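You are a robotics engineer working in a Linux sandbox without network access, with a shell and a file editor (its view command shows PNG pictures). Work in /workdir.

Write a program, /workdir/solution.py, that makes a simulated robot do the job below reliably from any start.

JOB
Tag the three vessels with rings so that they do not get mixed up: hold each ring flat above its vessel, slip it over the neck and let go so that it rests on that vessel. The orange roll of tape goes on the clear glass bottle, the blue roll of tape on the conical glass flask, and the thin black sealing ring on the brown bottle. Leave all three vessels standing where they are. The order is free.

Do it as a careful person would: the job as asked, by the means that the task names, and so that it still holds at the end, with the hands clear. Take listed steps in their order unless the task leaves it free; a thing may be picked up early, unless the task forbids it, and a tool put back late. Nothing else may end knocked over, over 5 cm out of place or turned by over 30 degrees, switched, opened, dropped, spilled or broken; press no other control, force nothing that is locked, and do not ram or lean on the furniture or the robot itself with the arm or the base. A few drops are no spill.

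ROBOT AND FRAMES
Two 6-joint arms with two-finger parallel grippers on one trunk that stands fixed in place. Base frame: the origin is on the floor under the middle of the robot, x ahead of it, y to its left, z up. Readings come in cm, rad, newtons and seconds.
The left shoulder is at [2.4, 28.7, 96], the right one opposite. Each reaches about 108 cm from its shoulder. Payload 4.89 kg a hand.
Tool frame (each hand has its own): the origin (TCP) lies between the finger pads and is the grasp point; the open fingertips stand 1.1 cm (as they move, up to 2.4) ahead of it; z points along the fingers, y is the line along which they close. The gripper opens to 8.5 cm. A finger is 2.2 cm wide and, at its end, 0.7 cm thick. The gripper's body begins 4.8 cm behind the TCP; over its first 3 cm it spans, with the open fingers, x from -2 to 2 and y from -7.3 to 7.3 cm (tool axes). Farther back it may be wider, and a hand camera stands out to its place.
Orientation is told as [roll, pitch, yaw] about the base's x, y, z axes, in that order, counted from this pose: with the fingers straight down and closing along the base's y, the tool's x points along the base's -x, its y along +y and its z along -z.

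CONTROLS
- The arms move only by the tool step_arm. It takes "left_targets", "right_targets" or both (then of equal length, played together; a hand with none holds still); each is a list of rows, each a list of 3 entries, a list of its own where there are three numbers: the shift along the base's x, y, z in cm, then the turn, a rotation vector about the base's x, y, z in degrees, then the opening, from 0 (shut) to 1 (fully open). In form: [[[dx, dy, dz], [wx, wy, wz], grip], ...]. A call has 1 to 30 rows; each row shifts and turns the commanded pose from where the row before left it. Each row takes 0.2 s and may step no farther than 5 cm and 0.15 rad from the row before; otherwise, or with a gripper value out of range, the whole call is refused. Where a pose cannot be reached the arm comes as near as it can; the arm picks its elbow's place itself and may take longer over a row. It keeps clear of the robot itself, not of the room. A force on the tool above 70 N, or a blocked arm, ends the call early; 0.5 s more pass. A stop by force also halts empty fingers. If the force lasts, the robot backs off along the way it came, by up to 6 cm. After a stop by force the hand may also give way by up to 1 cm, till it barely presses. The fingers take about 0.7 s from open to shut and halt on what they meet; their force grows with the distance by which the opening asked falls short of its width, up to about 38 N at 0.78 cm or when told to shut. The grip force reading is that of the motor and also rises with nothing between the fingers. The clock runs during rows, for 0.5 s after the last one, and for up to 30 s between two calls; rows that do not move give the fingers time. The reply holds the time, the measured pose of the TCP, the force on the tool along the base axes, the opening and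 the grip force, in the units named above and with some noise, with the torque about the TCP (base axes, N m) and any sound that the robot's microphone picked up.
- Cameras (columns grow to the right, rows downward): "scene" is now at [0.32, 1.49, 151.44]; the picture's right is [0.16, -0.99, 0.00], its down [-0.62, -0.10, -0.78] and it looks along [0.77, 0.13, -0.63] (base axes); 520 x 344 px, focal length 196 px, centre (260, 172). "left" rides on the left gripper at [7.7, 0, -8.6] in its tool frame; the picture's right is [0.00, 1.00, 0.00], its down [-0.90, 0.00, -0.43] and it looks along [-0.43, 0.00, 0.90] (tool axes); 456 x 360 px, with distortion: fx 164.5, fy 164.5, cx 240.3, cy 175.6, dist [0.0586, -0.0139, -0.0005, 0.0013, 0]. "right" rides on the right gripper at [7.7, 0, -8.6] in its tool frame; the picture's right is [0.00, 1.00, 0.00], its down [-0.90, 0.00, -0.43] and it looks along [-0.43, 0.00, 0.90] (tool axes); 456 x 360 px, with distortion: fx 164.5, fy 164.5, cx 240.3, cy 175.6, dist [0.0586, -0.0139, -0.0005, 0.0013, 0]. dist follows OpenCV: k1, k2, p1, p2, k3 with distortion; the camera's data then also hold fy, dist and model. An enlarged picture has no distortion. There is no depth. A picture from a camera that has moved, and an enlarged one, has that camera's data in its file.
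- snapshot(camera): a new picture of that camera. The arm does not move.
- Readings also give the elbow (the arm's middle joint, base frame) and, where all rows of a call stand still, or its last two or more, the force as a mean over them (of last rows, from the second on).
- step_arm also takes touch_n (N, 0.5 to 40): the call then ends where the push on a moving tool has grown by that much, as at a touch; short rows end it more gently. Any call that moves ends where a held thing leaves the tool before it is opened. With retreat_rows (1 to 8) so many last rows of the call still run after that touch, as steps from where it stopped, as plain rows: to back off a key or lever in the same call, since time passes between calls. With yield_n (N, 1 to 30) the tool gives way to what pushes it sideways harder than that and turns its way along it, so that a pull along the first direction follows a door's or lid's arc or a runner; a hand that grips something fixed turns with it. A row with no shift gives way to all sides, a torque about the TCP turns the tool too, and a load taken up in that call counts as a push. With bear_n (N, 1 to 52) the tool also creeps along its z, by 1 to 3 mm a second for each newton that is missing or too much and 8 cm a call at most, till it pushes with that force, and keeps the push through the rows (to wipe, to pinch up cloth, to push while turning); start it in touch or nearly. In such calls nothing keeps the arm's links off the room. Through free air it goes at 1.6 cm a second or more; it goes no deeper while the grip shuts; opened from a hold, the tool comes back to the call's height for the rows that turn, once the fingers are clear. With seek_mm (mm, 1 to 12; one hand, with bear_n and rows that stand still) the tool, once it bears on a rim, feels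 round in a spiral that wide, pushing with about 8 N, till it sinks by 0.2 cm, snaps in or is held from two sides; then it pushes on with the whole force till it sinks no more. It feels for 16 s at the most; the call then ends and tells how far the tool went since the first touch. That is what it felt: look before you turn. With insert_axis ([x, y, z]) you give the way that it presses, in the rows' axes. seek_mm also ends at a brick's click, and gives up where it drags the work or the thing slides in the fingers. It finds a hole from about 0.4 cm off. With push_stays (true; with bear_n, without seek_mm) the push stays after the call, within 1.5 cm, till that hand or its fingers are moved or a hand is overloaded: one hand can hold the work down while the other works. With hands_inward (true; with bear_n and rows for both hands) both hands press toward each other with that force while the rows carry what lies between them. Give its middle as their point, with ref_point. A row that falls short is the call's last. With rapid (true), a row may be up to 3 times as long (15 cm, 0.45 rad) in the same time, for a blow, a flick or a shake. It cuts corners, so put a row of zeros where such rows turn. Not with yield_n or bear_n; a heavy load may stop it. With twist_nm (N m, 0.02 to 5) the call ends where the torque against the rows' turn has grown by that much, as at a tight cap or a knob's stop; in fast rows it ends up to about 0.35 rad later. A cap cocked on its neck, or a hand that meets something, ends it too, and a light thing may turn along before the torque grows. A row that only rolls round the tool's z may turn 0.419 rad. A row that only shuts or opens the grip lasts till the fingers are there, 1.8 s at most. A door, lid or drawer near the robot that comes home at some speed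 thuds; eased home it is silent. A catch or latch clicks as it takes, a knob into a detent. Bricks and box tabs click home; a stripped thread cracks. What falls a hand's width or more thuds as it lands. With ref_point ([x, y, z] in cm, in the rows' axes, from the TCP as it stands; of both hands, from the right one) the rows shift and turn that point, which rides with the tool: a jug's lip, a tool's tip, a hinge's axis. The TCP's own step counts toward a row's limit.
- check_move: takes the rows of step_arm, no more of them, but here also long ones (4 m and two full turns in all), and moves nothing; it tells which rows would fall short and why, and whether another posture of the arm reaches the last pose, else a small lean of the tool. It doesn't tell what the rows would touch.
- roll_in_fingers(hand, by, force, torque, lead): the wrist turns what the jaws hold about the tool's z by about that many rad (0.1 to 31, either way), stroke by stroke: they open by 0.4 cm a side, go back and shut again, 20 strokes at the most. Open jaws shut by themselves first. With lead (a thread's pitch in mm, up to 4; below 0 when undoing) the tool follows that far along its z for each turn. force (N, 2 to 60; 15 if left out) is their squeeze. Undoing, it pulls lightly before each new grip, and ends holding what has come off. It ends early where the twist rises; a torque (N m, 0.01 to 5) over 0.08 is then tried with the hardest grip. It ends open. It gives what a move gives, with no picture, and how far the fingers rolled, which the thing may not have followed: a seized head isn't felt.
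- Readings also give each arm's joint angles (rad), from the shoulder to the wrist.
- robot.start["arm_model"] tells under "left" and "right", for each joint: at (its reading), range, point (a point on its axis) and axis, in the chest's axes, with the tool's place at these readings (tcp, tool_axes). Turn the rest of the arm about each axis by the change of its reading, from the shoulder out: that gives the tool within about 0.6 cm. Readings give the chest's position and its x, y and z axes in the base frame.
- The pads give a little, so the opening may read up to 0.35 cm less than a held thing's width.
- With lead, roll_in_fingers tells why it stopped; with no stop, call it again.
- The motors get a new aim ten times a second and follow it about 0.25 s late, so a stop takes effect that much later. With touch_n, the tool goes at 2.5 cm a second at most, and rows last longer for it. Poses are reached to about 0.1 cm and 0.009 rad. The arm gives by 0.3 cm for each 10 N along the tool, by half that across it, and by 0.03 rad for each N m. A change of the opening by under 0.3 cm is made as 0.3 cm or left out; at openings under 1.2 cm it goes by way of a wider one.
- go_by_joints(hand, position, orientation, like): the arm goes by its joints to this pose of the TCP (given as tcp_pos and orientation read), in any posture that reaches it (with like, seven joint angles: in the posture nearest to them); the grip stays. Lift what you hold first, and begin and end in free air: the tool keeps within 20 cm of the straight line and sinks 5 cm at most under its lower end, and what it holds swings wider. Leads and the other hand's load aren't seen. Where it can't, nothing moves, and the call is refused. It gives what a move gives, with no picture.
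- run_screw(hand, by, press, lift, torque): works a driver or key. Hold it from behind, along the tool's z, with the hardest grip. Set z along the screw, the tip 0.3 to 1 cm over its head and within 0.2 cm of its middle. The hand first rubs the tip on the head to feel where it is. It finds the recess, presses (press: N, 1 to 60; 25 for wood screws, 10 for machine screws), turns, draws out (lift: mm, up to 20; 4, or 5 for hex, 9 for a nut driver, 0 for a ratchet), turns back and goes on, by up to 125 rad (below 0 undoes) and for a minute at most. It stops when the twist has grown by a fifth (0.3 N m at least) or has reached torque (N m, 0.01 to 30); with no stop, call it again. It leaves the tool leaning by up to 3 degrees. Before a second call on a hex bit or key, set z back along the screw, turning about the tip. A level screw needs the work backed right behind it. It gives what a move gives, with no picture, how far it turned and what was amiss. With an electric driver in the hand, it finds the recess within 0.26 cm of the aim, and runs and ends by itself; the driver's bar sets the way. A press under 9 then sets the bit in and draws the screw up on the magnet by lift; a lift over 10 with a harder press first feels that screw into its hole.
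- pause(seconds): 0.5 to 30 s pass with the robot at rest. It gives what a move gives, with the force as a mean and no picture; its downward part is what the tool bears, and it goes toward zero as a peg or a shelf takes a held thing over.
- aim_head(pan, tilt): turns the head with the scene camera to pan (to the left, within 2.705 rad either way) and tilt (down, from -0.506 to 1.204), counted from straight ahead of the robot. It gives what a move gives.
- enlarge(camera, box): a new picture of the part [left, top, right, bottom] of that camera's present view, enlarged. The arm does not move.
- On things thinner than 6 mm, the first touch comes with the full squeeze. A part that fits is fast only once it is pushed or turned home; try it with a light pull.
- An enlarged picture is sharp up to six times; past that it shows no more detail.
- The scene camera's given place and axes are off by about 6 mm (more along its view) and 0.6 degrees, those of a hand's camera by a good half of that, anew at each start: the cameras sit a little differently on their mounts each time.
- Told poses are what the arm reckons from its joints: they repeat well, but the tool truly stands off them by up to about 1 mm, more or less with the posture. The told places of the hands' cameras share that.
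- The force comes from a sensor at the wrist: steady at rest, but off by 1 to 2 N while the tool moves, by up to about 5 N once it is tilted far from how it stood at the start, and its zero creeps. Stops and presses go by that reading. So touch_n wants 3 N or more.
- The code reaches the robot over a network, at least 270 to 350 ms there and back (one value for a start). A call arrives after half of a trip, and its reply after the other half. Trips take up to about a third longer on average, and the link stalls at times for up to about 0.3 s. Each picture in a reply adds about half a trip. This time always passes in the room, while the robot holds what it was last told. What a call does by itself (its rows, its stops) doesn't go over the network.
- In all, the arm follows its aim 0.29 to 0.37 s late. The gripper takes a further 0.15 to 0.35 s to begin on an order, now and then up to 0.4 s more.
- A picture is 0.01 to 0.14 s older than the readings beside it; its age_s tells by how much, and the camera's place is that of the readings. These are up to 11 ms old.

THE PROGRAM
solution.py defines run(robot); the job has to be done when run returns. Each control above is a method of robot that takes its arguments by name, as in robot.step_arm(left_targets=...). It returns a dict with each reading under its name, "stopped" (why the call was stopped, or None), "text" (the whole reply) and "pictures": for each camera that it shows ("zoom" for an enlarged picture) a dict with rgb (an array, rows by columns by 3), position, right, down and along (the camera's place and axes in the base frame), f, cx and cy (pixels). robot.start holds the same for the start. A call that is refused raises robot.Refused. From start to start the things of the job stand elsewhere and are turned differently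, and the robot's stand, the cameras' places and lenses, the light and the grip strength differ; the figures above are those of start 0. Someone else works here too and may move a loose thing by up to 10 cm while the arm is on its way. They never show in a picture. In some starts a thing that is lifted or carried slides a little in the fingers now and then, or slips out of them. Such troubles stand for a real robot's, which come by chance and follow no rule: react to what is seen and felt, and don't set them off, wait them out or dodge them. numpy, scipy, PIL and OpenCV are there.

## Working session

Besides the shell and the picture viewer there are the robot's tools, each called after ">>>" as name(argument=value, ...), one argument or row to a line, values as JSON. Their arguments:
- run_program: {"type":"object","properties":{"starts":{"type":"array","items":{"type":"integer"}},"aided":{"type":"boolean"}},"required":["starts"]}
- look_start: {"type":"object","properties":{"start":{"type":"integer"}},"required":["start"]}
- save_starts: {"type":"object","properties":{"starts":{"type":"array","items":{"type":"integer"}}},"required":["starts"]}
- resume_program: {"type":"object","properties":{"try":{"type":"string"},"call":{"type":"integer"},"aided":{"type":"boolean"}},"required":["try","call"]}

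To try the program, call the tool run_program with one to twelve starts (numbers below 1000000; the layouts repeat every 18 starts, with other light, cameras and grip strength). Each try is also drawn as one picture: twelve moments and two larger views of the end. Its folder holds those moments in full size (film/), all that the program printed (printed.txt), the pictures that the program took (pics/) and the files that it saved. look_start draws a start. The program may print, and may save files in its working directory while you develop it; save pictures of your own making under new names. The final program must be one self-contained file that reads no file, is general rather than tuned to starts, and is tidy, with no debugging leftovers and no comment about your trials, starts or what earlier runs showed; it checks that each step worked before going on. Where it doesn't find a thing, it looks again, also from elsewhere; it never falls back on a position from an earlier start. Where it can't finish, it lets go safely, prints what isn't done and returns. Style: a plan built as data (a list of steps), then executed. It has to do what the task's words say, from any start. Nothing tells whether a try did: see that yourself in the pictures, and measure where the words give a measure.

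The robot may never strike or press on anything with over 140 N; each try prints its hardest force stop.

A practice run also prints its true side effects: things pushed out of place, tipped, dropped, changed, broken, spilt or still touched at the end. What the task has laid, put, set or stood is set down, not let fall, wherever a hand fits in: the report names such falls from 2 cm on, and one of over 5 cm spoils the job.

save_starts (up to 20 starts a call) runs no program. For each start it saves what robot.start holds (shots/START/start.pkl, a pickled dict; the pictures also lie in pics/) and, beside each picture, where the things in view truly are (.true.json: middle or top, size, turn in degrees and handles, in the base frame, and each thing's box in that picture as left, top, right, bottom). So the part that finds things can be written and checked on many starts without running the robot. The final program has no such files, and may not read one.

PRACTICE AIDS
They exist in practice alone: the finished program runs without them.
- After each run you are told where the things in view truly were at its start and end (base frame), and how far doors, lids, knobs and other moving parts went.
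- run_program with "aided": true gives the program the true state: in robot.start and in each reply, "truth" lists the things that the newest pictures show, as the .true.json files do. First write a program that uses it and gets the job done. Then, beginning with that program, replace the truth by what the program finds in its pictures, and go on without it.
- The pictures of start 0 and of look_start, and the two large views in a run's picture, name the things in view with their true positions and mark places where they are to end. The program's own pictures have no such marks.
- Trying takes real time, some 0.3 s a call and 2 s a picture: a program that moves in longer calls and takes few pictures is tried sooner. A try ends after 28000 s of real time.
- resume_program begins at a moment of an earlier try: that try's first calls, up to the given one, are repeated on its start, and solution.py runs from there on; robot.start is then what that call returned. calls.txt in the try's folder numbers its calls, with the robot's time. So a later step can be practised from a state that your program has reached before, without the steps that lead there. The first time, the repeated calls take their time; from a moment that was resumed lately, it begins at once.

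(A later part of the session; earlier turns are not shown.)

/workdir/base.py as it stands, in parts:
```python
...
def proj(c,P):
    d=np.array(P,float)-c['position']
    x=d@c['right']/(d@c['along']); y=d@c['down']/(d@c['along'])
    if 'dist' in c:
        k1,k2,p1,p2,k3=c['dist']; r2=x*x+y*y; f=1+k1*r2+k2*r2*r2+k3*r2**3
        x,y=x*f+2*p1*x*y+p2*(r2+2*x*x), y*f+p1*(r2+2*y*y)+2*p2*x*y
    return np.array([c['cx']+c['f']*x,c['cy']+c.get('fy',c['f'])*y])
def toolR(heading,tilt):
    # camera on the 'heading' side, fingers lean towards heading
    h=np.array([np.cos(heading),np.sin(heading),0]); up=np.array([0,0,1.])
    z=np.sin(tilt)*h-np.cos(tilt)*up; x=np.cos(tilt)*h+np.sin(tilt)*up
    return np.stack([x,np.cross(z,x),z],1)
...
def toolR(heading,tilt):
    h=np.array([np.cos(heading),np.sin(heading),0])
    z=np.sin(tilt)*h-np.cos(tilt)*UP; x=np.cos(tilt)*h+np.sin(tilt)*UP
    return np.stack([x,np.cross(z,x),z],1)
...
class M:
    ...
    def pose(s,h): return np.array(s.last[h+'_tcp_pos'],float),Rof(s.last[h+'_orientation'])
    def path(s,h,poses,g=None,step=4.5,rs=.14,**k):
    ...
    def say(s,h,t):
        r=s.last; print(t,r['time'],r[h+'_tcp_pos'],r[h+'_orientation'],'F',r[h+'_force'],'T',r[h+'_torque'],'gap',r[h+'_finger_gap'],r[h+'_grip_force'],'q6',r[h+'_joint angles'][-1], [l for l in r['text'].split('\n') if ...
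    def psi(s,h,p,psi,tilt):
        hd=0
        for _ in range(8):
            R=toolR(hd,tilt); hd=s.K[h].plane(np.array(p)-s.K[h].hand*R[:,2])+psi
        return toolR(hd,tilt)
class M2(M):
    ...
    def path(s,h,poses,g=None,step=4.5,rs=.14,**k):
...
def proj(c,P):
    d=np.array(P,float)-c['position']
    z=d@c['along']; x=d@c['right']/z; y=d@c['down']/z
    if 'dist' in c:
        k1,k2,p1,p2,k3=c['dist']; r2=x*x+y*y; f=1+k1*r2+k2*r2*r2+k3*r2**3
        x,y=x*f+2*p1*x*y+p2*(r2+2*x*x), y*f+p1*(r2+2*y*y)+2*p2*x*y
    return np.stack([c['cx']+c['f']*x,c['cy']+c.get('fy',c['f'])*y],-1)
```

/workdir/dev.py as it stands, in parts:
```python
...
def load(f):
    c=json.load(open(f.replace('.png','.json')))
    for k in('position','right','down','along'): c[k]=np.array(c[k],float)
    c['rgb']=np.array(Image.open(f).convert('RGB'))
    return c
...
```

```bash
cd /workdir; cat exp_head.py; echo ------; tail -n 80 solution.py; echo -----; cat dev.py tr.py mont.py
```

```text
def setup(robot,ring,ves,top,col,ve,h='right',ps=25):
    m=M2(robot)
    T={t['name']:t for t in robot.start['truth']}
    o='left' if h=='right' else 'right'
    m.path(o,[([30,50 if o=='left' else -50,125],R0)])
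    th=np.radians(40); sg=np.sign(ps); ps=np.radians(ps)
    p,_=m.pose(h)
    m.path(h,[(p,m.psi(h,p,a,0)) for a in sg*np.radians([150,100,60,25])]+[([65,p[1],122],m.psi(h,[65,p[1],122],ps,th))])
    w,clr=6.8,.3
    C=np.array(T[ring]['centre']); C[2]=90; V=np.array(T[ves]['centre']); V[2]=90
    R=m.psi(h,C+[0,0,2],ps,th)
    off=np.array([0,0,clr])+1.1*R[:,0]-tip(w)*R[:,2]; offt=R.T@off
    m.path(h,[(C+off+[0,0,20],R),(C+off+[0,0,2],R)],g=1)
    m.path(h,[(C+off,R)],step=.5)
    m.grip(h,0)
    m.path(h,[(C+off+[0,0,19],R)],step=3)
    R=m.psi(h,V+[0,0,20],ps,th); off=R@offt
    m.path(h,[(V+off+[0,0,19],R)],step=3)
    m.path(h,[(V+off+[0,0,top+1.2],R)],step=.5)
    return m,R,offt,V+[0,0,top+.04]
def Rz(a): return Rot.from_euler('z',a,degrees=True).as_matrix()
def yaws(r,ring,ves):
    T={t['name']:t for t in r['truth']}
    if ring in T and ves in T: return 'yaw %d %d rel %d ves %s t%d ring z %.1f t%d'%(T[ring]['yaw'],T[ves]['yaw'],(T[ring]['yaw']-T[ves]['yaw']+7)%15-7,T[ves]['centre'][:2],T[ves]['tilt'],T[ring]['foot_top_z'][0],T[ring]['tilt'])
------
    for s in scales:
        K=0
        for r,kind in marks:
            t=(rr-r*s)/(1.5*px); w=np.exp(-t*t/2)*(kind*t if kind else t*t-1)/np.maximum(rr,px); K=K+(w-w.mean())/abs(w).sum()
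        S=cv2.matchTemplate(F,K.astype(np.float32),cv2.TM_CCORR); i=np.unravel_index(S.argmax(),S.shape)
        if S[i]>best[0]: best=(S[i],c+(np.array(i)-k)*px,s)
    return best
def trace(v,img,c,z,r,kind,spans=(.1,.06)):
    a=np.arange(120)*np.pi/60; d=np.c_[np.cos(a),np.sin(a)]
    for sp in spans:
        o=np.arange(-.25,.25,.005); P=v.sample(img,c+d[:,None]*(r+o)[None,:,None],z)
        S=kind*ndimage.gaussian_filter1d(P,4,axis=1,order=1) if kind else ndimage.gaussian_filter1d(P,8,axis=1,order=2)
        k=np.where(abs(o)<=sp,S,-9e9).argmax(1); c,r,q=fitc(c+d*(r+o[k])[:,None])
    return c,r,q
def measure(c,col,ves):
    v=View(c); zc=v.eye[2]; I=v.rgb; grey=np.log(I.mean(2)+15); hue=col*(I[...,0]-I[...,2])/(I.sum(2)+30)
    sc,c1,s=search(v,hue,v.eye[:2],zc-12,[(1.99,1),(3.39,-1)],1.2,np.arange(.9,1.12,.015))
    c1,r1,q1=trace(v,hue,c1,zc-12,1.99*s,1)
    d1=12*1.99/r1; top=v.eye[:2]+(c1-v.eye[:2])*d1/12
    _,c2,_=search(v,grey,top,zc-d1-1.9,[(1.99,-1)],.3,[1.],.02)
    c2,r2,q2=trace(v,grey,c2,zc-d1-1.9,1.99,-1,(.06,.05))
    z0,r0={'f':(104.3,1.58),'b':(106.9,1.76)}[ves]
    s3,c3,s=search(v,grey,c2,z0,[(r0,0)],.8,np.arange(.96,1.05,.02),.03)
    c3,r3,q3=trace(v,grey,c3,z0,r0*s,0)
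    return dict(d=d1,top=top,bot=c2,rb=r2,lip=c3,rl=r3,q=(q1,q2,q3,sc,s3),zb=zc-d1-1.9)
def fmt(m): return 'd %.2f zb %.2f rb %.3f rl %.3f tilt %s lip %s off %s q %s'%(m['d'],m['zb'],m['rb'],m['rl'],np.round(m['top']-m['bot'],3),np.round(m['lip'],3),np.round(m['bot']-m['lip'],3),np.round(m['q'],2))
def proj(c,P):
    d=np.array(P,float)-c['position']
    z=d@c['along']; x=d@c['right']/z; y=d@c['down']/z
    if 'dist' in c:
        k1,k2,p1,p2,k3=c['dist']; r2=x*x+y*y; f=1+k1*r2+k2*r2*r2+k3*r2**3
        x,y=x*f+2*p1*x*y+p2*(r2+2*x*x), y*f+p1*(r2+2*y*y)+2*p2*x*y
    return np.stack([c['cx']+c['f']*x,c['cy']+c.get('fy',c['f'])*y],-1)
def setup(robot,ring,ves,top,col,ve,h='right',ps=25):
    m=M2(robot)
    T={t['name']:t for t in robot.start['truth']}
    o='left' if h=='right' else 'right'
    m.path(o,[([30,50 if o=='left' else -50,125],R0)])
    th=np.radians(40); sg=np.sign(ps); ps=np.radians(ps)
    p,_=m.pose(h)
    m.path(h,[(p,m.psi(h,p,a,0)) for a in sg*np.radians([150,100,60,25])]+[([65,p[1],122],m.psi(h,[65,p[1],122],ps,th))])
    w,clr=6.8,.3
    C=np.array(T[ring]['centre']); C[2]=90; V=np.array(T[ves]['centre']); V[2]=90
    R=m.psi(h,C+[0,0,2],ps,th)
    off=np.array([0,0,clr])+1.1*R[:,0]-tip(w)*R[:,2]; offt=R.T@off
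    m.path(h,[(C+off+[0,0,20],R),(C+off+[0,0,2],R)],g=1)
    m.path(h,[(C+off,R)],step=.5)
    m.grip(h,0)
    m.path(h,[(C+off+[0,0,19],R)],step=3)
    R=m.psi(h,V+[0,0,20],ps,th); off=R@offt
    m.path(h,[(V+off+[0,0,19],R)],step=3)
    m.path(h,[(V+off+[0,0,top+1.2],R)],step=.5)
    return m,R,offt,V+[0,0,top+.04]
def Rz(a): return Rot.from_euler('z',a,degrees=True).as_matrix()
def yaws(r,ring,ves):
    T={t['name']:t for t in r['truth']}
    if ring in T and ves in T: return 'yaw %d %d rel %d ves %s t%d ring z %.1f t%d'%(T[ring]['yaw'],T[ves]['yaw'],(T[ring]['yaw']-T[ves]['yaw']+7)%15-7,T[ves]['centre'][:2],T[ves]['tilt'],T[ring]['foot_top_z'][0],T[ring]['tilt'])
def run(robot):
    ring,ves,h='blue cleanroom tape','conical flask','right'
    m,Rb,offt,L=setup(robot,ring,ves,14.5,-1,'f',ps=35)
    def look():
        r=robot.enlarge(camera=h,box=[180,172,300,266]); return measure(r['pictures']['zoom'],-1,'f'),r
    for al,F,tw in [(a,F,t) for a,F in ((4,3),(4,6),(2.5,4)) for t in (0,4,8,12)]:
        R=Rz(tw-5)@Rb; off=R@offt
        m.path(h,[(L+off+[0,0,1.2],R),(L+off+[0,0,.8],R)],step=.3)
        q,r2=look(); L=np.r_[m.pose(h)[0][:2]-(q['bot']-q['lip'])-off[:2],L[2]]
        print('==',al,F,yaws(r2,ring,ves))
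        hd=np.r_[R[:2,0],0]; dirv=hd/np.linalg.norm(hd)
        Q=Rot.from_rotvec(np.cross(UP,dirv)*np.radians(al)).as_matrix()
        ctr=lambda:m.pose(h)[0]-m.pose(h)[1]@offt-L
        def say(t): print('   ',t,m.last['time'],np.round(ctr(),2),m.last['right_force'],yaws(m.last,ring,ves),(m.last['stopped'] or '')[:60])
        m.path(h,[(L+.08*dirv+[0,0,.45]+Q@off,Q@R),(L+.08*dirv+[0,0,-.3]+Q@off,Q@R)],step=.12,touch_n=3); say('touch')
        m.path(h,[(m.cmd[h][0]-.16*dirv,m.cmd[h][1])]); say('nest')
        for k in range(4):
            ref=-m.pose(h)[1]@offt
            m.last=robot.step_arm(right_targets=[[[0,0,0],[0,0,1.5],0]]*4,bear_n=F,insert_axis=[0,0,-1],ref_point=[float(x) for x in ref]); say('twist')
            if k==0 and tw==0: print(m.last['text'][:400])
            m.cmd[h]=m.pose(h)
            if ctr()[2]<-.4: break
        p=m.cmd[h][0]; m.path(h,[([p[0],p[1],L[2]+off[2]+1],m.cmd[h][1])],step=.3)
-----
import json,numpy as np,cv2
from PIL import Image
def load(f):
    c=json.load(open(f.replace('.png','.json')))
    for k in('position','right','down','along'): c[k]=np.array(c[k],float)
    c['rgb']=np.array(Image.open(f).convert('RGB'))
    return c
def proj(c,P):
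    d=np.array(P,float)-c['position']
    z=d@c['along']; x=d@c['right']/z; y=d@c['down']/z
    if 'dist' in c:
        k1,k2,p1,p2,k3=c['dist']; r2=x*x+y*y; f=1+k1*r2+k2*r2*r2+k3*r2**3
        x,y=x*f+2*p1*x*y+p2*(r2+2*x*x), y*f+p1*(r2+2*y*y)+2*p2*x*y
    return np.stack([c['cx']+c['f']*x,c['cy']+c.get('fy',c['f'])*y],-1)
def rect(c,o,u,v,half,ppc):
    n=int(2*half*ppc); g=(np.arange(n)-n/2)/ppc
    P=np.array(o,float)+g[None,:,None]*np.array(u,float)+g[:,None,None]*np.array(v,float)
    m=proj(c,P).astype(np.float32)
    return cv2.remap(c['rgb'],m[...,0],m[...,1],cv2.INTER_CUBIC)
def grid(im,ppc,step=1):
    im=im.copy(); n=im.shape[0]
    ov=im.copy()
    for k in range(-20,21):
        p=int(n/2+k*step*ppc)
        cv2.line(ov,(p,0),(p,n),(255,0,0),1); cv2.line(ov,(0,p),(n,p),(255,0,0),1)
    return cv2.addWeighted(im,.7,ov,.3,0)
def nadir(c,half,n,ctr=(0,0)):
    # picture in slopes about the vertical; image x = base x, image y = base y (mirrored, no matter)
    g=(np.arange(n)-(n-1)/2)*2*half/n
    X,Y=np.meshgrid(g+ctr[0],g+ctr[1])
    P=c['position']+np.stack([X,Y,-np.ones_like(X)],-1)
    m=proj(c,P).astype(np.float32)
    return cv2.remap(c['rgb'],m[...,0],m[...,1],cv2.INTER_CUBIC)
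import json,pickle,sys,glob
def truth(s):
    T={}
    for c in ['scene','left','right']:
        for t in json.load(open(f'shots/{s}/pics/000_{c}.true.json'))['things']:
            T.setdefault(t['name'],t)
    return T
if __name__=='__main__':
  for s in range(18):
    st=pickle.load(open(f'shots/{s}/start.pkl','rb'))
    print('---',s,st['left_tcp_pos'],st['right_tcp_pos'],st['left_orientation'],st['chest position'],st['head pan, tilt'],st['pictures']['scene']['f'],st['pictures']['left']['f'],st['pictures']['scene']['position'])
    for n,t in sorted(truth(s).items()):
        print('   ',n.ljust(24),t['centre'],t.get('size'),t.get('yaw'),t.get('foot_top_z'))
import sys,glob
from PIL import Image, ImageDraw
def mont(files,out,cols=4,scale=1):
    ims=[Image.open(f).convert('RGB') for f in files]
    w=int(max(i.width for i in ims)*scale); h=int(max(i.height for i in ims)*scale)
    W=Image.new('RGB',(w*cols,h*((len(ims)+cols-1)//cols)))
    for i,(im,f) in enumerate(zip(ims,files)):
        if scale!=1: im=im.resize((int(im.width*scale),int(im.height*scale)),Image.LANCZOS)
        ImageDraw.Draw(im).text((3,3),f.split('/')[-1],fill=(255,255,0))
        W.paste(im,((i%cols)*w,(i//cols)*h))
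    W.save(out)
if __name__=='__main__':
    mont(sys.argv[3:],'/tmp/m.png',int(sys.argv[1]),float(sys.argv[2]))
```

```bash
cd /workdir; python3 tr.py | head -130; cat runs/011_start1/printed.txt | head -70; ls runs/011_start1 runs/009_start0/pics
```

```text
--- 0 [43.94, 17.77, 123.72] [51.24, -22.76, 121.36] [0.0, 0.0, -0.002] [0.01, 0.0, 96.0] [0.166, 0.677] 195.5 164.5 [  0.32   1.49 151.44]
    anisole bottle           [72.1, 13.6, 97.2] [6.8, 6.8, 14.5] -93.0 [90.0, 104.5]
    blue cleanroom tape      [65.3, 28.5, 90.9] [6.8, 6.8, 1.9] 145.0 [90.0, 91.9]
    conical flask            [73.3, -7.6, 97.2] [8.4, 8.4, 14.5] 30.0 [90.0, 104.5]
    di water bottle          [69.8, -19.9, 98.4] [7.8, 7.6, 16.8] -178.0 [90.0, 106.8]
    polyimide tape           [60.8, 6.4, 90.9] [6.8, 6.8, 1.9] 167.0 [90.0, 91.9]
    run sheet of lot A       [71.0, -42.0, 90.0] None None None
    vacuum centring ring     [71.0, -28.6, 90.3] [5.9, 5.1, 0.7] 78.0 [90.0, 90.7]
--- 1 [51.59, 22.06, 121.97] [44.34, -16.81, 125.57] [0.0, 0.0, 0.0] [0.0, 0.01, 95.98] [0.023, 0.812] 249.7 164.5 [ -0.19   0.2  150.26]
    anisole bottle           [76.7, 15.6, 97.2] [6.8, 6.8, 14.5] -63.0 [90.0, 104.5]
    blue cleanroom tape      [59.4, 27.2, 90.9] [6.8, 6.8, 1.9] 132.0 [90.0, 91.9]
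    conical flask            [82.0, -4.5, 97.2] [8.4, 8.4, 14.5] -155.0 [90.0, 104.5]
    di water bottle          [76.5, -31.6, 98.4] [7.8, 7.6, 16.8] -18.0 [90.0, 106.8]
    polyimide tape           [58.1, -4.3, 90.9] [6.8, 6.8, 1.9] -164.0 [90.0, 91.9]
    vacuum centring ring     [78.5, -17.8, 90.3] [5.9, 5.1, 0.7] -163.0 [90.0, 90.7]
--- 2 [44.88, 15.31, 121.78] [33.87, -18.74, 129.21] [0.0, 0.0, 0.0] [0.0, 0.01, 96.0] [-0.14, 0.675] 242.1 164.5 [  0.36  -1.25 151.45]
    anisole bottle           [63.1, 27.4, 97.2] [6.8, 6.8, 14.5] 5.0 [90.0, 104.5]
    blue cleanroom tape      [65.1, 12.6, 90.9] [6.8, 6.8, 1.9] 159.0 [90.0, 91.9]
    conical flask            [77.5, 6.6, 97.2] [8.4, 8.4, 14.5] -164.0 [90.0, 104.5]
    di water bottle          [80.4, -32.6, 98.4] [7.8, 7.6, 16.8] 27.0 [90.0, 106.8]
    polyimide tape           [62.4, -6.4, 90.9] [6.8, 6.8, 1.9] -145.0 [90.0, 91.9]
    vacuum centring ring     [61.1, -16.4, 90.3] [5.9, 5.1, 0.7] -40.0 [90.0, 90.7]
--- 3 [49.52, 26.25, 121.5] [37.13, -11.29, 128.48] [0.0, 0.0, -0.001] [0.0, -0.02, 96.01] [0.051, 0.663] 223.7 164.5 [  0.48   0.46 151.56]
    anisole bottle           [72.5, 23.9, 97.2] [6.8, 6.8, 14.5] 104.0 [90.0, 104.5]
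    blue cleanroom tape      [62.9, 20.3, 90.9] [6.8, 6.8, 1.9] -174.0 [90.0, 91.9]
    bonder logbook           [73.0, 47.9, 90.5] [15.0, 21.0, 1.0] -100.0 [90.0, 91.0]
    bonder logbook cover     [72.9, 47.5, 91.0] None None None
    conical flask            [75.5, 1.7, 97.2] [8.4, 8.4, 14.5] -117.0 [90.0, 104.5]
    di water bottle          [73.8, -12.2, 98.4] [7.8, 7.6, 16.8] -58.0 [90.0, 106.8]
    polyimide tape           [62.9, 10.2, 90.9] [6.8, 6.8, 1.9] 108.0 [90.0, 91.9]
    vacuum centring ring     [69.2, -31.7, 90.3] [5.9, 5.1, 0.7] -104.0 [90.0, 90.7]
--- 4 [43.8, 18.07, 123.92] [41.3, -23.28, 128.59] [-0.002, 0.002, 0.0] [0.0, 0.01, 96.0] [0.141, 0.56] 250.5 164.5 [  0.76   1.33 152.51]
    anisole bottle           [76.9, 6.2, 97.2] [6.8, 6.8, 14.5] 11.0 [90.0, 104.5]
    blue cleanroom tape      [80.2, 22.2, 90.9] [6.8, 6.8, 1.9] 141.0 [90.0, 91.9]
    conical flask            [63.0, -21.4, 97.2] [8.4, 8.4, 14.5] 3.0 [90.0, 104.5]
    di water bottle          [76.2, -26.3, 98.4] [7.8, 7.6, 16.8] -5.0 [90.0, 106.8]
    polyimide tape           [59.8, -4.5, 90.9] [6.8, 6.8, 1.9] -71.0 [90.0, 91.9]
    vacuum centring ring     [68.1, 4.2, 90.3] [5.9, 5.1, 0.7] -89.0 [90.0, 90.7]
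--- 5 [37.53, 9.87, 130.77] [48.11, -28.71, 122.47] [0.0, 0.0, 0.0] [0.01, -0.01, 96.01] [0.101, 0.529] 267.2 164.5 [  0.88   0.97 152.82]
    anisole bottle           [79.7, 7.7, 97.2] [6.8, 6.8, 14.5] 50.0 [90.0, 104.5]
    blue cleanroom tape      [61.6, 2.6, 90.9] [6.8, 6.8, 1.9] 106.0 [90.0, 91.9]
    conical flask            [81.7, -9.5, 97.2] [8.4, 8.4, 14.5] 3.0 [90.0, 104.5]
    di water bottle          [80.5, -23.9, 98.4] [7.8, 7.6, 16.8] -85.0 [90.0, 106.8]
    polyimide tape           [64.5, -8.8, 90.9] [6.8, 6.8, 1.9] -17.0 [90.0, 91.9]
    run sheet of lot A       [71.0, -47.0, 90.0] None None None
    vacuum centring ring     [59.4, -23.9, 90.3] [5.9, 5.1, 0.7] -168.0 [90.0, 90.7]
--- 6 [37.1, 11.39, 129.78] [48.19, -28.65, 120.92] [0.0, 0.0, 0.0] [0.0, -0.01, 95.98] [-0.185, 0.738] 261.8 164.5 [ 3.0000e-02 -1.6200e+00  1.5091e+02]
    anisole bottle           [73.9, 7.1, 97.2] [6.8, 6.8, 14.5] -150.0 [90.0, 104.5]
    blue cleanroom tape      [60.5, 16.5, 90.9] [6.8, 6.8, 1.9] -43.0 [90.0, 91.9]
    conical flask            [59.2, -11.8, 97.2] [8.4, 8.4, 14.5] -145.0 [90.0, 104.5]
    di water bottle          [81.5, -33.8, 98.4] [7.8, 7.6, 16.8] 83.0 [90.0, 106.8]
    polyimide tape           [71.7, -13.5, 90.9] [6.8, 6.8, 1.9] 129.0 [90.0, 91.9]
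    run sheet of lot A       [71.0, -47.0, 90.0] None None None
    vacuum centring ring     [66.2, -30.4, 90.3] [5.9, 5.1, 0.7] 153.0 [90.0, 90.7]
--- 7 [37.39, 10.38, 127.39] [34.99, -16.8, 128.75] [0.0, 0.001, 0.0] [-0.0, -0.01, 96.02] [-0.056, 0.515] 238.7 164.5 [  0.96  -0.53 152.97]
    anisole bottle           [73.9, 12.7, 97.2] [6.8, 6.8, 14.5] 153.0 [90.0, 104.5]
    blue cleanroom tape      [59.0, 10.2, 90.9] [6.8, 6.8, 1.9] -18.0 [90.0, 91.9]
    conical flask            [62.6, -17.0, 97.2] [8.4, 8.4, 14.5] -94.0 [90.0, 104.5]
    di water bottle          [78.0, -24.1, 98.4] [7.8, 7.6, 16.8] 66.0 [90.0, 106.8]
    polyimide tape           [81.0, -11.7, 90.9] [6.8, 6.8, 1.9] -77.0 [90.0, 91.9]
    vacuum centring ring     [66.2, -26.8, 90.3] [5.9, 5.1, 0.7] -82.0 [90.0, 90.7]
--- 8 [36.98, 11.6, 125.94] [48.53, -28.07, 121.06] [0.002, 0.002, -0.003] [0.01, -0.02, 95.99] [0.007, 0.501] 197.3 164.5 [1.0100e+00 6.0000e-02 1.5309e+02]
    anisole bottle           [61.4, 12.4, 97.2] [6.8, 6.8, 14.5] -106.0 [90.0, 104.5]
    blue cleanroom tape      [66.5, 24.2, 90.9] [6.8, 6.8, 1.9] -175.0 [90.0, 91.9]
    conical flask            [72.0, -11.5, 97.2] [8.4, 8.4, 14.5] 160.0 [90.0, 104.5]
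    di water bottle          [75.8, -31.4, 98.4] [7.8, 7.6, 16.8] -169.0 [90.0, 106.8]
    polyimide tape           [58.8, -1.5, 90.9] [6.8, 6.8, 1.9] 100.0 [90.0, 91.9]
    run sheet of lot A       [71.0, -47.0, 90.0] None None None
    vacuum centring ring     [61.7, -15.3, 90.3] [5.9, 5.1, 0.7] -169.0 [90.0, 90.7]
--- 9 [37.12, 11.45, 126.64] [44.44, -16.47, 124.73] [0.0, 0.0, 0.0] [0.01, -0.0, 96.01] [-0.086, 0.639] 244.5 164.5 [  0.55  -0.77 151.79]
    anisole bottle           [72.9, 24.9, 97.2] [6.8, 6.8, 14.5] -72.0 [90.0, 104.5]
    blue cleanroom tape      [61.5, 32.9, 90.9] [6.8, 6.8, 1.9] -165.0 [90.0, 91.9]
    conical flask            [79.2, -25.1, 97.2] [8.4, 8.4, 14.5] 80.0 [90.0, 104.5]
    di water bottle          [70.0, -37.2, 98.4] [7.8, 7.6, 16.8] 22.0 [90.0, 106.8]
    polyimide tape           [70.6, 12.5, 90.9] [6.8, 6.8, 1.9] 128.0 [90.0, 91.9]
    vacuum centring ring     [61.9, -21.7, 90.3] [5.9, 5.1, 0.7] 105.0 [90.0, 90.7]
--- 10 [49.8, 25.74, 123.76] [45.12, -14.74, 121.77] [0.0, 0.0, -0.002] [-0.01, -0.0, 96.01] [-0.068, 0.593] 215.2 164.5 [  0.72  -0.63 152.22]
    anisole bottle           [62.7, 6.2, 97.2] [6.8, 6.8, 14.5] 61.0 [90.0, 104.5]
    blue cleanroom tape      [80.9, 21.1, 90.9] [6.8, 6.8, 1.9] -127.0 [90.0, 91.9]
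    bonder logbook           [73.0, 43.7, 90.5] [15.0, 21.0, 1.0] -100.0 [90.0, 91.0]
    bonder logbook cover     [72.9, 43.3, 91.0] None None None
    conical flask            [75.6, -12.7, 97.2] [8.4, 8.4, 14.5] -69.0 [90.0, 104.5]
    di water bottle          [70.7, -27.2, 98.4] [7.8, 7.6, 16.8] -22.0 [90.0, 106.8]
    polyimide tape           [65.7, 20.8, 90.9] [6.8, 6.8, 1.9] -93.0 [90.0, 91.9]
    vacuum centring ring     [81.6, -2.0, 90.3] [5.9, 5.1, 0.7] -101.0 [90.0, 90.7]
--- 11 [38.09, 7.51, 129.37] [48.61, -27.87, 122.62] [0.0, -0.002, 0.0] [0.01, -0.01, 95.99] [-0.042, 0.649] 254.9 164.5 [  0.53  -0.39 151.7 ]
    anisole bottle           [85.0, -4.3, 97.2] [6.8, 6.8, 14.5] 55.0 [90.0, 104.5]
    blue cleanroom tape      [68.8, 12.3, 90.9] [6.8, 6.8, 1.9] -121.0 [90.0, 91.9]
    conical flask            [84.8, -27.9, 97.2] [8.4, 8.4, 14.5] -135.0 [90.0, 104.5]
    di water bottle          [68.9, -14.9, 98.4] [7.8, 7.6, 16.8] -6.0 [90.0, 106.8]
    polyimide tape           [74.1, -2.1, 90.9] [6.8, 6.8, 1.9] -64.0 [90.0, 91.9]
    vacuum centring ring     [71.4, -33.5, 90.3] [5.9, 5.1, 0.7] -50.0 [90.0, 90.7]
--- 12 [36.33, 13.59, 130.63] [43.67, -18.42, 124.7] [0.0, 0.0, -0.002] [-0.0, -0.0, 95.99] [0.131, 0.675] 229.2 164.5 [  0.37   1.18 151.47]
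    anisole bottle           [84.3, 28.6, 97.2] [6.8, 6.8, 14.5] -130.0 [90.0, 104.5]
    blue cleanroom tape      [79.8, 17.2, 90.9] [6.8, 6.8, 1.9] 85.0 [90.0, 91.9]
    conical flask            [85.3, -7.6, 97.2] [8.4, 8.4, 14.5] 140.0 [90.0, 104.5]
    di water bottle          [85.9, -32.8, 98.4] [7.8, 7.6, 16.8] -142.0 [90.0, 106.8]
    polyimide tape           [63.2, 15.1, 90.9] [6.8, 6.8, 1.9] 94.0 [90.0, 91.9]
    vacuum centring ring     [74.3, -10.8, 90.3] [5.9, 5.1, 0.7] -62.0 [90.0, 90.7]
--- 13 [37.8, 8.85, 129.14] [47.09, -30.37, 120.86] [0.0, 0.0, 0.0] [0.01, 0.0, 96.01] [-0.208, 0.716] 206.4 164.5 [ 8.0000e-02 -1.8300e+00  1.5109e+02]
    anisole bottle           [77.3, 7.2, 97.2] [6.8, 6.8, 14.5] -161.0 [90.0, 104.5]
    blue cleanroom tape      [73.3, 19.3, 90.9] [6.8, 6.8, 1.9] -22.0 [90.0, 91.9]
    conical flask            [76.9, -7.0, 97.2] [8.4, 8.4, 14.5] 161.0 [90.0, 104.5]
    di water bottle          [79.8, -20.3, 98.4] [7.8, 7.6, 16.8] 155.0 [90.0, 106.8]
    polyimide tape           [64.3, -7.9, 90.9] [6.8, 6.8, 1.9] 80.0 [90.0, 91.9]
    run sheet of lot A       [71.0, -52.0, 90.0] None None None
    vacuum centring ring     [58.1, -34.4, 90.3] [5.9, 5.1, 0.7] -126.0 [90.0, 90.7]
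--- 14 [38.17, 6.83, 129.2] [33.17, -20.02, 130.14] [0.0, 0.002, 0.0] [-0.01, -0.0, 96.0] [0.016, 0.693] 241.1 164.5 [3.7000e-01 1.4000e-01 1.5129e+02]
    anisole bottle           [63.9, -3.9, 97.2] [6.8, 6.8, 14.5] -132.0 [90.0, 104.5]
    blue cleanroom tape      [77.8, 7.8, 90.9] [6.8, 6.8, 1.9] 153.0 [90.0, 91.9]
    conical flask            [78.7, -13.9, 97.2] [8.4, 8.4, 14.5] -7.0 [90.0, 104.5]
    di water bottle          [80.7, -36.1, 98.4] [7.8, 7.6, 16.8] -155.0 [90.0, 106.8]
    polyimide tape           [59.5, -16.1, 90.9] [6.8, 6.8, 1.9] -136.0 [90.0, 91.9]
    vacuum centring ring     [66.5, -39.0, 90.3] [5.9, 5.1, 0.7] 114.0 [90.0, 90.7]
--- 15 [50.98, 23.45, 121.01] [35.75, -15.01, 130.8] [0.002, -0.004, -0.002] [-0.0, 0.01, 96.02] [0.129, 0.682] 260.8 164.5 [  0.34   1.17 151.39]
    anisole bottle           [79.7, 11.9, 97.2] [6.8, 6.8, 14.5] -52.0 [90.0, 104.5]
    blue cleanroom tape      [78.5, 22.7, 90.9] [6.8, 6.8, 1.9] 158.0 [90.0, 91.9]
    bonder logbook cover     [72.9, 47.8, 91.0] None None None
    conical flask            [75.7, -4.0, 97.2] [8.4, 8.4, 14.5] 58.0 [90.0, 104.5]
    di water bottle          [65.9, -22.5, 98.4] [7.8, 7.6, 16.8] -68.0 [90.0, 106.8]
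    polyimide tape           [60.1, 10.5, 90.9] [6.8, 6.8, 1.9] 95.0 [90.0, 91.9]
    vacuum centring ring     [75.3, -15.7, 90.3] [5.9, 5.1, 0.7] -82.0 [90.0, 90.7]
--- 16 [44.42, 16.59, 121.56] [34.61, -17.49, 130.22] [0.0, 0.0, 0.0] [-0.0, 0.0, 96.02] [-0.169, 0.688] 238.7 164.5 [  0.26  -1.52 151.35]
    anisole bottle           [78.6, 12.9, 97.2] [6.8, 6.8, 14.5] 156.0 [90.0, 104.5]
    blue cleanroom tape      [64.8, 17.3, 90.9] [6.8, 6.8, 1.9] -81.0 [90.0, 91.9]
    conical flask            [80.2, -2.7, 97.2] [8.4, 8.4, 14.5] 57.0 [90.0, 104.5]
    di water bottle          [70.4, -32.2, 98.4] [7.8, 7.6, 16.8] -81.0 [90.0, 106.8]
    polyimide tape           [58.3, -0.6, 90.9] [6.8, 6.8, 1.9] 77.0 [90.0, 91.9]
    vacuum centring ring     [61.9, -19.7, 90.3] [5.9, 5.1, 0.7] -30.0 [90.0, 90.7]
--- 17 [35.3, 16.21, 130.77] [42.21, -21.5, 126.92] [0.0, 0.0, 0.001] [0.01, 0.0, 96.01] [0.094, 0.86] 198.1 164.5 [ -0.49   0.77 149.87]
grip 16.5 [59.29, 26.94, 92.35] [0.004, 0.696, -1.876] F [-0.1, -0.9, -0.5] T [0.15, 0.0, -0.03] gap 6.55 34.4 q6 2.649 []
== 4 3 yaw 101 -155 rel 1 ves [82.0, -4.5] t0 ring z 105.3 t0
    touch 30.1 [ 0.02  0.11 -0.01] [-1.4, -0.3, 0.0] yaw 101 -155 rel 1 ves [82.0, -4.5] t0 ring z 104.2 t4 stopped in row 11 (right hand): the force on the tool change
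    nest 31.3 [-0.08  0.   -0.02] [-0.6, -0.2, -1.1] yaw 101 -155 rel 1 ves [82.0, -4.5] t0 ring z 104.2 t4 
    twist 33.0 [-0.16  0.   -0.35] [-0.8, -0.3, 4.4] yaw 107 -152 rel 4 ves [81.9, -4.5] t0 ring z 103.9 t4 
time: 33.0
left_tcp_pos: [29.95, 49.98, 125.01]
left_orientation: [0.002, 0.0, 0.0]
left_force: [0.1, 0.1, -0.2]
left_torque: [0.0, 0.02, 0.01]
left_finger_gap: 8.51
left_grip_force: 0.1
left_joint angles: [-0.88, -0.586, 0.0, 1.686, 1.1, 1.571, -0.88]
left_elbow: [-8.41, 23.41, 131.4]
right_tcp_pos: [81.8, -4.64, 106.51]
right_orientation: [-0.005, 0.63, -2.328]
right_force: [-0.8, -0.3, 4.4]
rig
    twist 34.8 [-0.1   0.   -0.36] [-0.5, 0.1, 1.9] yaw 113 -146 rel 4 ves [81.9, -4.5] t0 ring z 103.9 t4 
    twist 36.6 [-0.12 -0.   -0.38] [0.1, -1.1, 4.1] yaw 119 -140 rel 4 ves [81.9, -4.5] t0 ring z 103.8 t4 
    twist 38.4 [-0.1   0.   -0.39] [-1.9, -0.9, 2.3] yaw 125 -134 rel 4 ves [81.9, -4.5] t0 ring z 103.8 t4 
== 4 3 yaw 105 -131 rel -4 ves [81.7, -4.7] t0 ring z 105.2 t0
    touch 45.6 [ 0.01  0.06 -0.06] [-1.2, -0.2, 0.1] yaw 105 -131 rel -4 ves [81.7, -4.7] t0 ring z 104.1 t4 stopped in row 10 (right hand): the force on the tool change
    nest 46.8 [-0.06 -0.03 -0.07] [-0.6, 0.1, -0.4] yaw 105 -131 rel -4 ves [81.7, -4.7] t0 ring z 104.1 t4 
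    twist 48.6 [-0.03 -0.04 -0.42] [-0.7, -0.2, -0.7] yaw 111 -131 rel 2 ves [81.7, -4.7] t0 ring z 103.8 t4 
== 4 3 yaw 109 -131 rel 0 ves [81.7, -4.7] t0 ring z 105.3 t0
    touch 55.7 [ 0.    0.02 -0.02] [-1.3, -0.7, -0.3] yaw 109 -131 rel 0 ves [81.7, -4.7] t0 ring z 104.2 t4 stopped in row 11 (right hand): the force on the tool change
    nest 56.9 [-0.1  -0.08  0.03] [-0.5, -0.3, -0.3] yaw 109 -131 rel 0 ves [81.7, -4.8] t0 ring z 104.2 t4 
    twist 58.7 [-0.11 -0.13 -0.36] [-1.5, -0.1, 2.3] yaw 115 -128 rel 3 ves [81.6, -4.8] t0 ring z 103.8 t4 
    twist 60.4 [-0.11 -0.01 -0.4 ] [-0.8, 0.2, 3.5] yaw 121 -122 rel 3 ves [81.6, -4.7] t0 ring z 103.8 t4 
    twist 62.2 [-0.11 -0.12 -0.41] [-0.5, 0.3, 4.4] yaw 127 -116 rel 3 ves [81.6, -4.8] t0 ring z 103.8 t4 
== 4 3 yaw 113 -111 rel -1 ves [81.7, -4.5] t0 ring z 105.1 t0
    touch 69.4 [ 0.04  0.08 -0.03] [-1.0, -0.6, -0.5] yaw 114 -111 rel 0 ves [81.7, -4.5] t0 ring z 104.2 t4 stopped in row 10 (right hand): the force on the tool change
    nest 70.6 [-0.04 -0.02 -0.05] [-0.6, -0.3, -1.1] yaw 114 -111 rel 0 ves [81.6, -4.5] t0 ring z 104.2 t4 
    twist 72.3 [-0.   -0.03 -0.43] [-0.6, -0.4, 2.5] yaw 120 -109 rel 4 ves [81.7, -4.5] t0 ring z 103.8 t4 
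== 4 6 yaw 101 -111 rel 2 ves [81.9, -3.9] t0 ring z 105.0 t1
    touch 80.3 [0.04 0.09 0.01] [-1.0, -0.5, 0.4] yaw 101 -111 rel 2 ves [81.9, -3.9] t0 ring z 104.2 t4 stopped in row 13 (right hand): the force on the tool change
    nest 81.5 [-0.13 -0.02  0.07] [-0.7, -0.1, -0.4] yaw 101 -111 rel 2 ves [81.8, -3.9] t1 ring z 104.3 t4 
    twist 83.2 [-0.11  0.01 -0.03] [0.5, 1.5, 6.8] yaw 107 -108 rel 5 ves [81.7, -3.9] t0 ring z 104.2 t3 
time: 83.2
left_tcp_pos: [29.95, 49.99, 125.0]
left_orientation: [0.0, 0.0, 0.0]
left_force: [0.5, 0.5, -0.5]
left_torque: [-0.06, 0.07, 0.01]
left_finger_gap: 8.51
left_grip_force: 0.1
left_joint angles: [-0.88, -0.586, 0.0, 1.686, 1.1, 1.571, -0.88]
left_elbow: [-8.41, 23.41, 131.4]
right_tcp_pos: [81.68, -4.0, 106.83]
right_orientation: [-0.005, 0.634, -2.328]
right_force: [0.5, 1.5, 6.8]
right
    twist 85.0 [-0.11  0.06  0.  ] [0.5, 1.2, 5.8] yaw 113 -108 rel -4 ves [81.6, -3.9] t0 ring z 104.3 t3 
    twist 86.8 [-0.08 -0.03 -0.01] [0.4, 1.3, 6.6] yaw 119 -108 rel 2 ves [81.6, -3.9] t0 ring z 104.3 t2 
    twist 88.6 [-0.1   0.05  0.  ] [0.8, 0.8, 5.4] yaw 125 -108 rel -7 ves [81.6, -3.9] t1 ring z 104.4 t2 
== 4 6 yaw 105 -108 rel 3 ves [81.7, -3.9] t0 ring z 104.8 t2
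    touch 95.5 [ 0.03  0.   -0.14] [-1.4, -0.2, -1.0] yaw 105 -108 rel 3 ves [81.7, -3.9] t0 ring z 104.2 t2 stopped in row 9 (right hand): the force on the tool changed
    nest 96.7 [-0.07 -0.09 -0.11] [-0.5, 0.1, -1.4] yaw 105 -108 rel 3 ves [81.6, -4.0] t0 ring z 104.2 t2 
    twist 98.5 [-0.11 -0.09 -0.88] [-0.9, 0.0, -0.1] yaw 111 -102 rel 3 ves [81.6, -4.0] t0 ring z 103.5 t3 
== 4 6 yaw 110 -102 rel 2 ves [81.6, -4.0] t0 ring z 105.2 t2
    touch 106.2 [ 0.04  0.02 -0.03] [-0.8, -0.1, 0.3] yaw 110 -102 rel 2 ves [81.6, -4.0] t0 ring z 104.3 t2 stopped in row 11 (right hand): the force on the tool change
    nest 107.4 [-0.05 -0.07  0.01] [-1.0, 0.5, -0.7] yaw 110 -102 rel 2 ves [81.5, -4.0] t0 ring z 104.4 t2 
    twist 109.1 [-0.05 -0.02  0.03] [-0.1, 1.8, 7.0] yaw 116 -102 rel -7 ves [81.5, -4.1] t1 ring z 104.4 t2 
    twist 110.9 [-0.05 -0.03  0.  ] [0.4, 0.6, 5.8] yaw 121 -102 rel -2 ves [81.5, -4.0] t1 ring z 104.4 t1 
    twist 112.7 [ 0.   -0.04 -0.01] [0.5, 0.8, 5.8] yaw 127 -102 rel 4 ves [81.5, -4.0] t0 ring z 104.4 t1 
    twist 114.4 [-0.11 -0.13 -0.07] [-1.7, 0.4, 5.2] yaw 133 -98 rel 6 ves [81.4, -4.1] t0 ring z 104.3 t2 
== 4 6 yaw 114 -98 rel 2 ves [81.4, -4.1] t0 ring z 104.8 t2
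    touch 121.2 [ 0.12  0.12 -0.06] [-0.5, -0.6, -0.3] yaw 114 -98 rel 2 ves [81.4, -4.1] t0 ring z 104.3 t2 stopped in row 8 (right hand): the force on the tool changed
    nest 122.3 [ 0.01 -0.   -0.01] [-0.5, -0.1, -0.7] yaw 114 -98 rel 2 ves [81.4, -4.2] t0 ring z 104.3 t2 
    twist 124.1 [ 0.07  0.06 -0.02] [0.5, 1.8, 5.7] yaw 119 -98 rel 7 ves [81.4, -4.2] t0 ring z 104.4 t2 
runs/009_start0/pics:
000_left.json
000_left.png
000_right.json
000_right.png
000_scene.json
000_scene.png

runs/011_start1:
calls.txt
film
film.png
pics
printed.txt
solution.py
```

View /workdir/runs/011_start1/film.png

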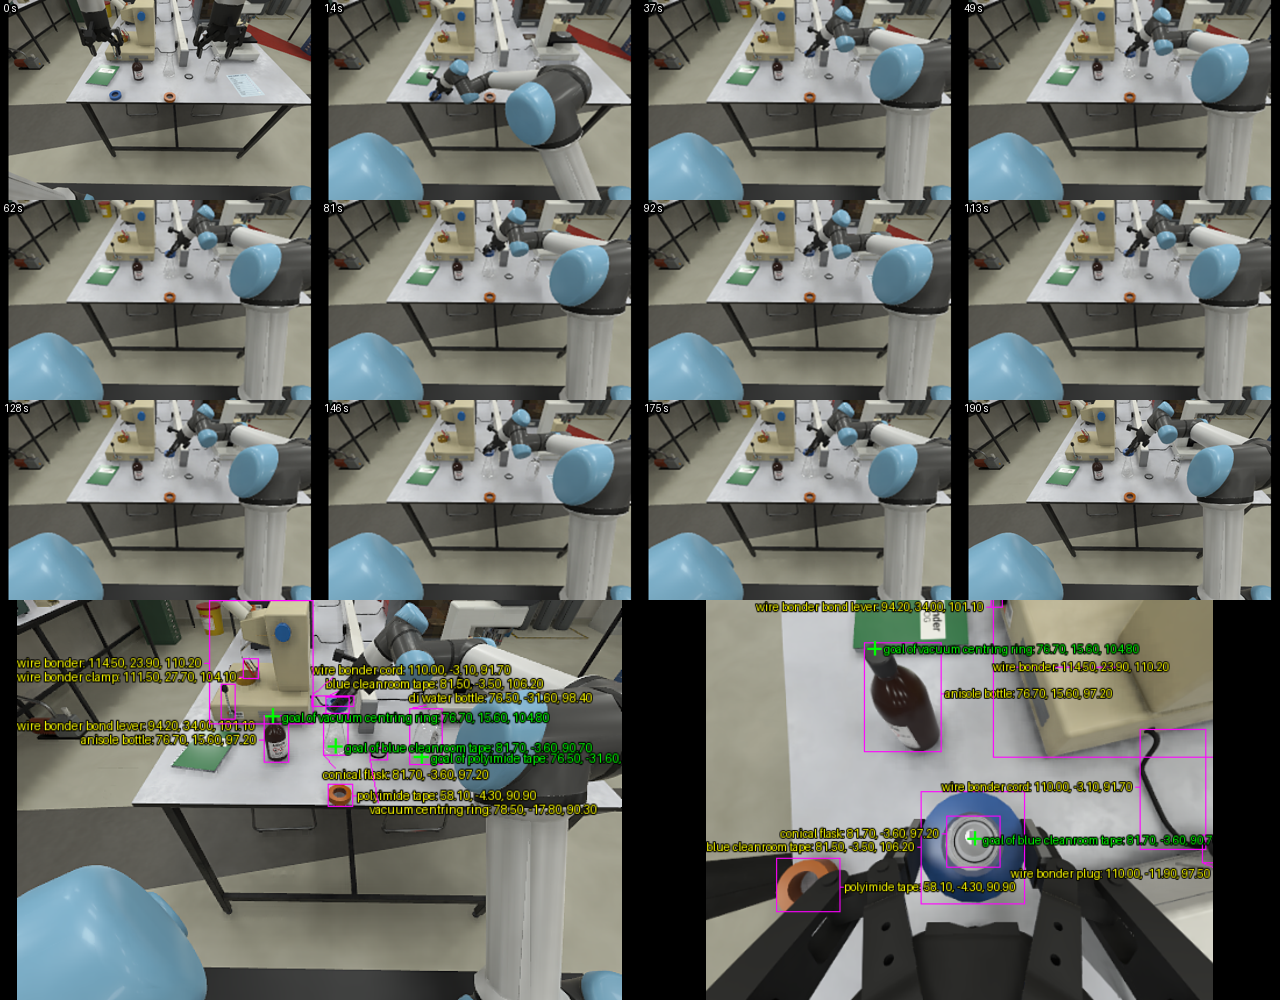

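```bash
cd /workdir; cat > e_survey.py <<'EOF'
def boxof(c,P,pad=2):
    u=proj(c,np.array(P,float)); lo=u.min(0)-pad; hi=u.max(0)+pad; H,W=c['rgb'].shape[:2]
    m=(lo+hi)/2; w=max(hi[0]-lo[0],(hi[1]-lo[1])*W/H,W/6); h=w*H/W
    m=np.clip(m,[w/2,h/2],[W-w/2,H-h/2])
    return [int(max(0,m[0]-w/2)),int(max(0,m[1]-h/2)),int(min(W,m[0]+w/2)),int(min(H,m[1]+h/2))]
def run(robot):
    m=M2(robot); out=[]; T={t['name']:t for t in robot.start['truth']}
    def keep(tag,r,k):
        for t in r['truth']: T[t['name']]=t
        out.append((tag,r['pictures'][k],dict(T),{k:v for k,v in r.items() if k not in('pictures','truth','text')})); return r['pictures'][k]
    robot.aim_head(pan=0,tilt=.7)
    for h,sg in(('left',-1),('right',1)):
        p,_=m.pose(h); q=np.array([44,-44*sg,142.])
        m.path(h,[(q,m.psi(h,q,sg*np.radians(150),0))]+[(q,m.psi(h,q,sg*np.radians(a),np.radians(t))) for a,t in((100,0),(70,20))]+[(q,toolR(sg*np.radians(55),np.radians(40)))])
        m.say(h,'home')
    for cam in('scene','left','right'):
        c=keep(cam+'_full',robot.snapshot(camera=cam),cam)
        for i,(y0,y1) in enumerate(((-45,0),(-5,40))):
            keep(cam+'_t%d'%i,robot.enlarge(camera=cam,box=boxof(c,[(x,y,z) for x in(54,90) for y in(y0,y1) for z in(90,107)])),'zoom')
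        for n in('conical flask','di water bottle'):
            C=np.array(T[n]['centre']); keep(cam+'_'+n[:2],robot.enlarge(camera=cam,box=boxof(c,[C+(x,y,z) for x in(-6,6) for y in(-6,6) for z in(-8,9)])),'zoom')
    pickle.dump(out,open('survey.pkl','wb'))
EOF
cat base.py e_survey.py > solution.py; python3 -c "
import pickle
st=pickle.load(open('shots/0/start.pkl','rb')); print(st['arm_model']); print(st.keys())"
```

```text
{'left': {'at': [0.26564, -0.11833, 0.0, 1.43833, 1.31964, 1.5701, 0.26512], 'range': [[-2.96706, 2.96706], [-1.65806, 1.95477], [0.0, 0.0], [0.03491, 2.86234], [-1.15192, 4.76475], [-2.96706, 2.96706], [-3.05433, 3.05433]], 'point': [[6.0, 42.0, 0.0], [2.38, 28.68, 0.0], [2.38, 28.68, 0.0], [0.97, 42.64, 42.2], [37.61, 32.67, 51.93], [34.28, 20.42, 51.93], [43.93, 17.79, 41.93]], 'axis': [[0.0, 0.0, -1.0], [0.2625, 0.9649, 0.0], [0.0, 0.0, 0.0], [0.2625, 0.9649, 0.0], [-0.2625, -0.9649, 0.0], [0.9649, -0.2625, -0.0002], [0.0004, 0.0006, 1.0]], 'slides': [False, False, False, False, False, False, False], 'tcp': [43.92, 17.78, 27.73], 'tool_axes': [[-1.0, 0.0005, 0.0004], [0.0005, 1.0, -0.0006], [-0.0004, -0.0006, -1.0]]}, 'right': {'at': [0.12636, -0.02932, 0.0, 1.41825, 1.38876, 1.5708, 0.12689], 'range': [[-2.96706, 2.96706], [-1.65806, 1.95477], [0.0, 0.0], [0.03491, 2.86234], [-1.15192, 4.76475], [-2.96706, 2.96706], [-3.05433, 3.05433]], 'point': [[6.0, -42.0, 0.0], [4.26, -28.31, 0.0], [4.26, -28.31, 0.0], [4.67, -41.46, 42.48], [42.92, -36.6, 49.57], [41.32, -24.01, 49.57], [51.24, -22.74, 39.57]], 'axis': [[0.0, 0.0, 1.0], [-0.126, 0.992, 0.0], [0.0, 0.0, 0.0], [-0.126, 0.992, 0.0], [0.126, -0.992, 0.0], [-0.992, -0.126, 0.0003], [-0.0003, 0.0, -1.0]], 'slides': [False, False, False, False, False, False, False], 'tcp': [51.23, -22.75, 25.36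], 'tool_axes': [[-1.0, 0.0005, 0.0003], [0.0005, 1.0, 0.0], [-0.0003, 0.0, -1.0]]}}
dict_keys(['stopped', 'text', 'time', 'left_tcp_pos', 'left_orientation', 'left_force', 'left_torque', 'left_finger_gap', 'left_grip_force', 'left_joint angles', 'left_elbow', 'right_tcp_pos', 'right_orientation', 'right_force', 'right_torque', 'right_finger_gap', 'right_grip_force', 'right_joint angles', 'right_elbow', 'chest position', 'chest axes', 'head pan, tilt', 'pictures', 'arm_model'])
```

>>> run_program(
  starts=[18,19],
  aided=true,
)

```text
start 18: the program ran to its end; ended at 20 s after 18 calls; force stops 0; side effects: none; picture: runs/012_start18/film.png
truly, at the start (base frame, cm): polyimide tape middle [60.8, 6.4, 90.9], turned 167.0 degrees; di water bottle middle [69.8, -19.9, 98.4], turned -178.0 degrees; blue cleanroom tape middle [65.3, 28.5, 90.9], turned 145.0 degrees; conical flask middle [73.3, -7.6, 97.2], turned 30.0 degrees; vacuum centring ring middle [71.0, -28.6, 90.3], turned 78.0 degrees; anisole bottle middle [72.1, 13.6, 97.2], turned -93.0 degrees
truly, at the end (base frame, cm): polyimide tape middle [60.8, 6.4, 90.9], turned 167.0 degrees; di water bottle middle [69.8, -19.9, 98.4], turned -178.0 degrees; blue cleanroom tape middle [65.3, 28.5, 90.9], turned 145.0 degrees; conical flask middle [73.3, -7.6, 97.2], turned 30.0 degrees; vacuum centring ring middle [71.0, -28.6, 90.3], turned 78.0 degrees; anisole bottle middle [72.1, 13.6, 97.2], turned -93.0 degrees
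home 7.2 [43.98, 44.05, 142.03] [-0.002, 0.698, 2.18] F [0.1, -0.1, -0.9] T [0.05, -0.05, 0.03] gap 8.51 0.0 q6 1.206 []
home 12.9 [43.94, -43.97, 142.06] [0.009, 0.698, -2.18] F [-0.5, 1.4, 0.0] T [-0.14, -0.06, -0.13] gap 8.51 0.0 q6 1.21 []

start 19: the program ran to its end; ended at 20 s after 18 calls; force stops 0; side effects: none; picture: runs/012_start19/film.png
truly, at the start (base frame, cm): polyimide tape middle [58.1, -4.3, 90.9], turned -164.0 degrees; di water bottle middle [76.5, -31.6, 98.4], turned -18.0 degrees; blue cleanroom tape middle [59.4, 27.2, 90.9], turned 132.0 degrees; conical flask middle [82.0, -4.5, 97.2], turned -155.0 degrees; vacuum centring ring middle [78.5, -17.8, 90.3], turned -163.0 degrees; anisole bottle middle [76.7, 15.6, 97.2], turned -63.0 degrees
truly, at the end (base frame, cm): polyimide tape middle [58.1, -4.3, 90.9], turned -164.0 degrees; di water bottle middle [76.5, -31.6, 98.4], turned -18.0 degrees; blue cleanroom tape middle [59.4, 27.2, 90.9], turned 132.0 degrees; conical flask middle [82.0, -4.5, 97.2], turned -155.0 degrees; vacuum centring ring middle [78.5, -17.8, 90.3], turned -163.0 degrees; anisole bottle middle [76.7, 15.6, 97.2], turned -63.0 degrees
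home 7.2 [44.04, 44.01, 141.97] [0.002, 0.7, 2.185] F [-0.7, -1.1, 0.7] T [0.19, -0.08, 0.18] gap 8.52 0.0 q6 1.21 []
home 12.8 [43.94, -43.95, 142.03] [0.007, 0.7, -2.176] F [-1.2, 0.1, 0.2] T [-0.01, -0.11, -0.11] gap 8.52 0.1 q6 1.204 []
```

```bash
cd /workdir; ls runs/012_start18/pics | head -50; python3 mont.py 5 0.75 $(ls runs/012_start18/pics/*.png | tail -15)
```

```text
000_left.json
000_left.png
000_right.json
000_right.png
000_scene.json
000_scene.png
006_scene.json
006_scene.png
007_zoom.json
007_zoom.png
008_zoom.json
008_zoom.png
009_zoom.json
009_zoom.png
010_zoom.json
010_zoom.png
011_left.json
011_left.png
012_zoom.json
012_zoom.png
013_zoom.json
013_zoom.png
014_zoom.json
014_zoom.png
015_zoom.json
015_zoom.png
016_right.json
016_right.png
017_zoom.json
017_zoom.png
018_zoom.json
018_zoom.png
020_zoom.json
020_zoom.png
021_zoom.json
021_zoom.png
```

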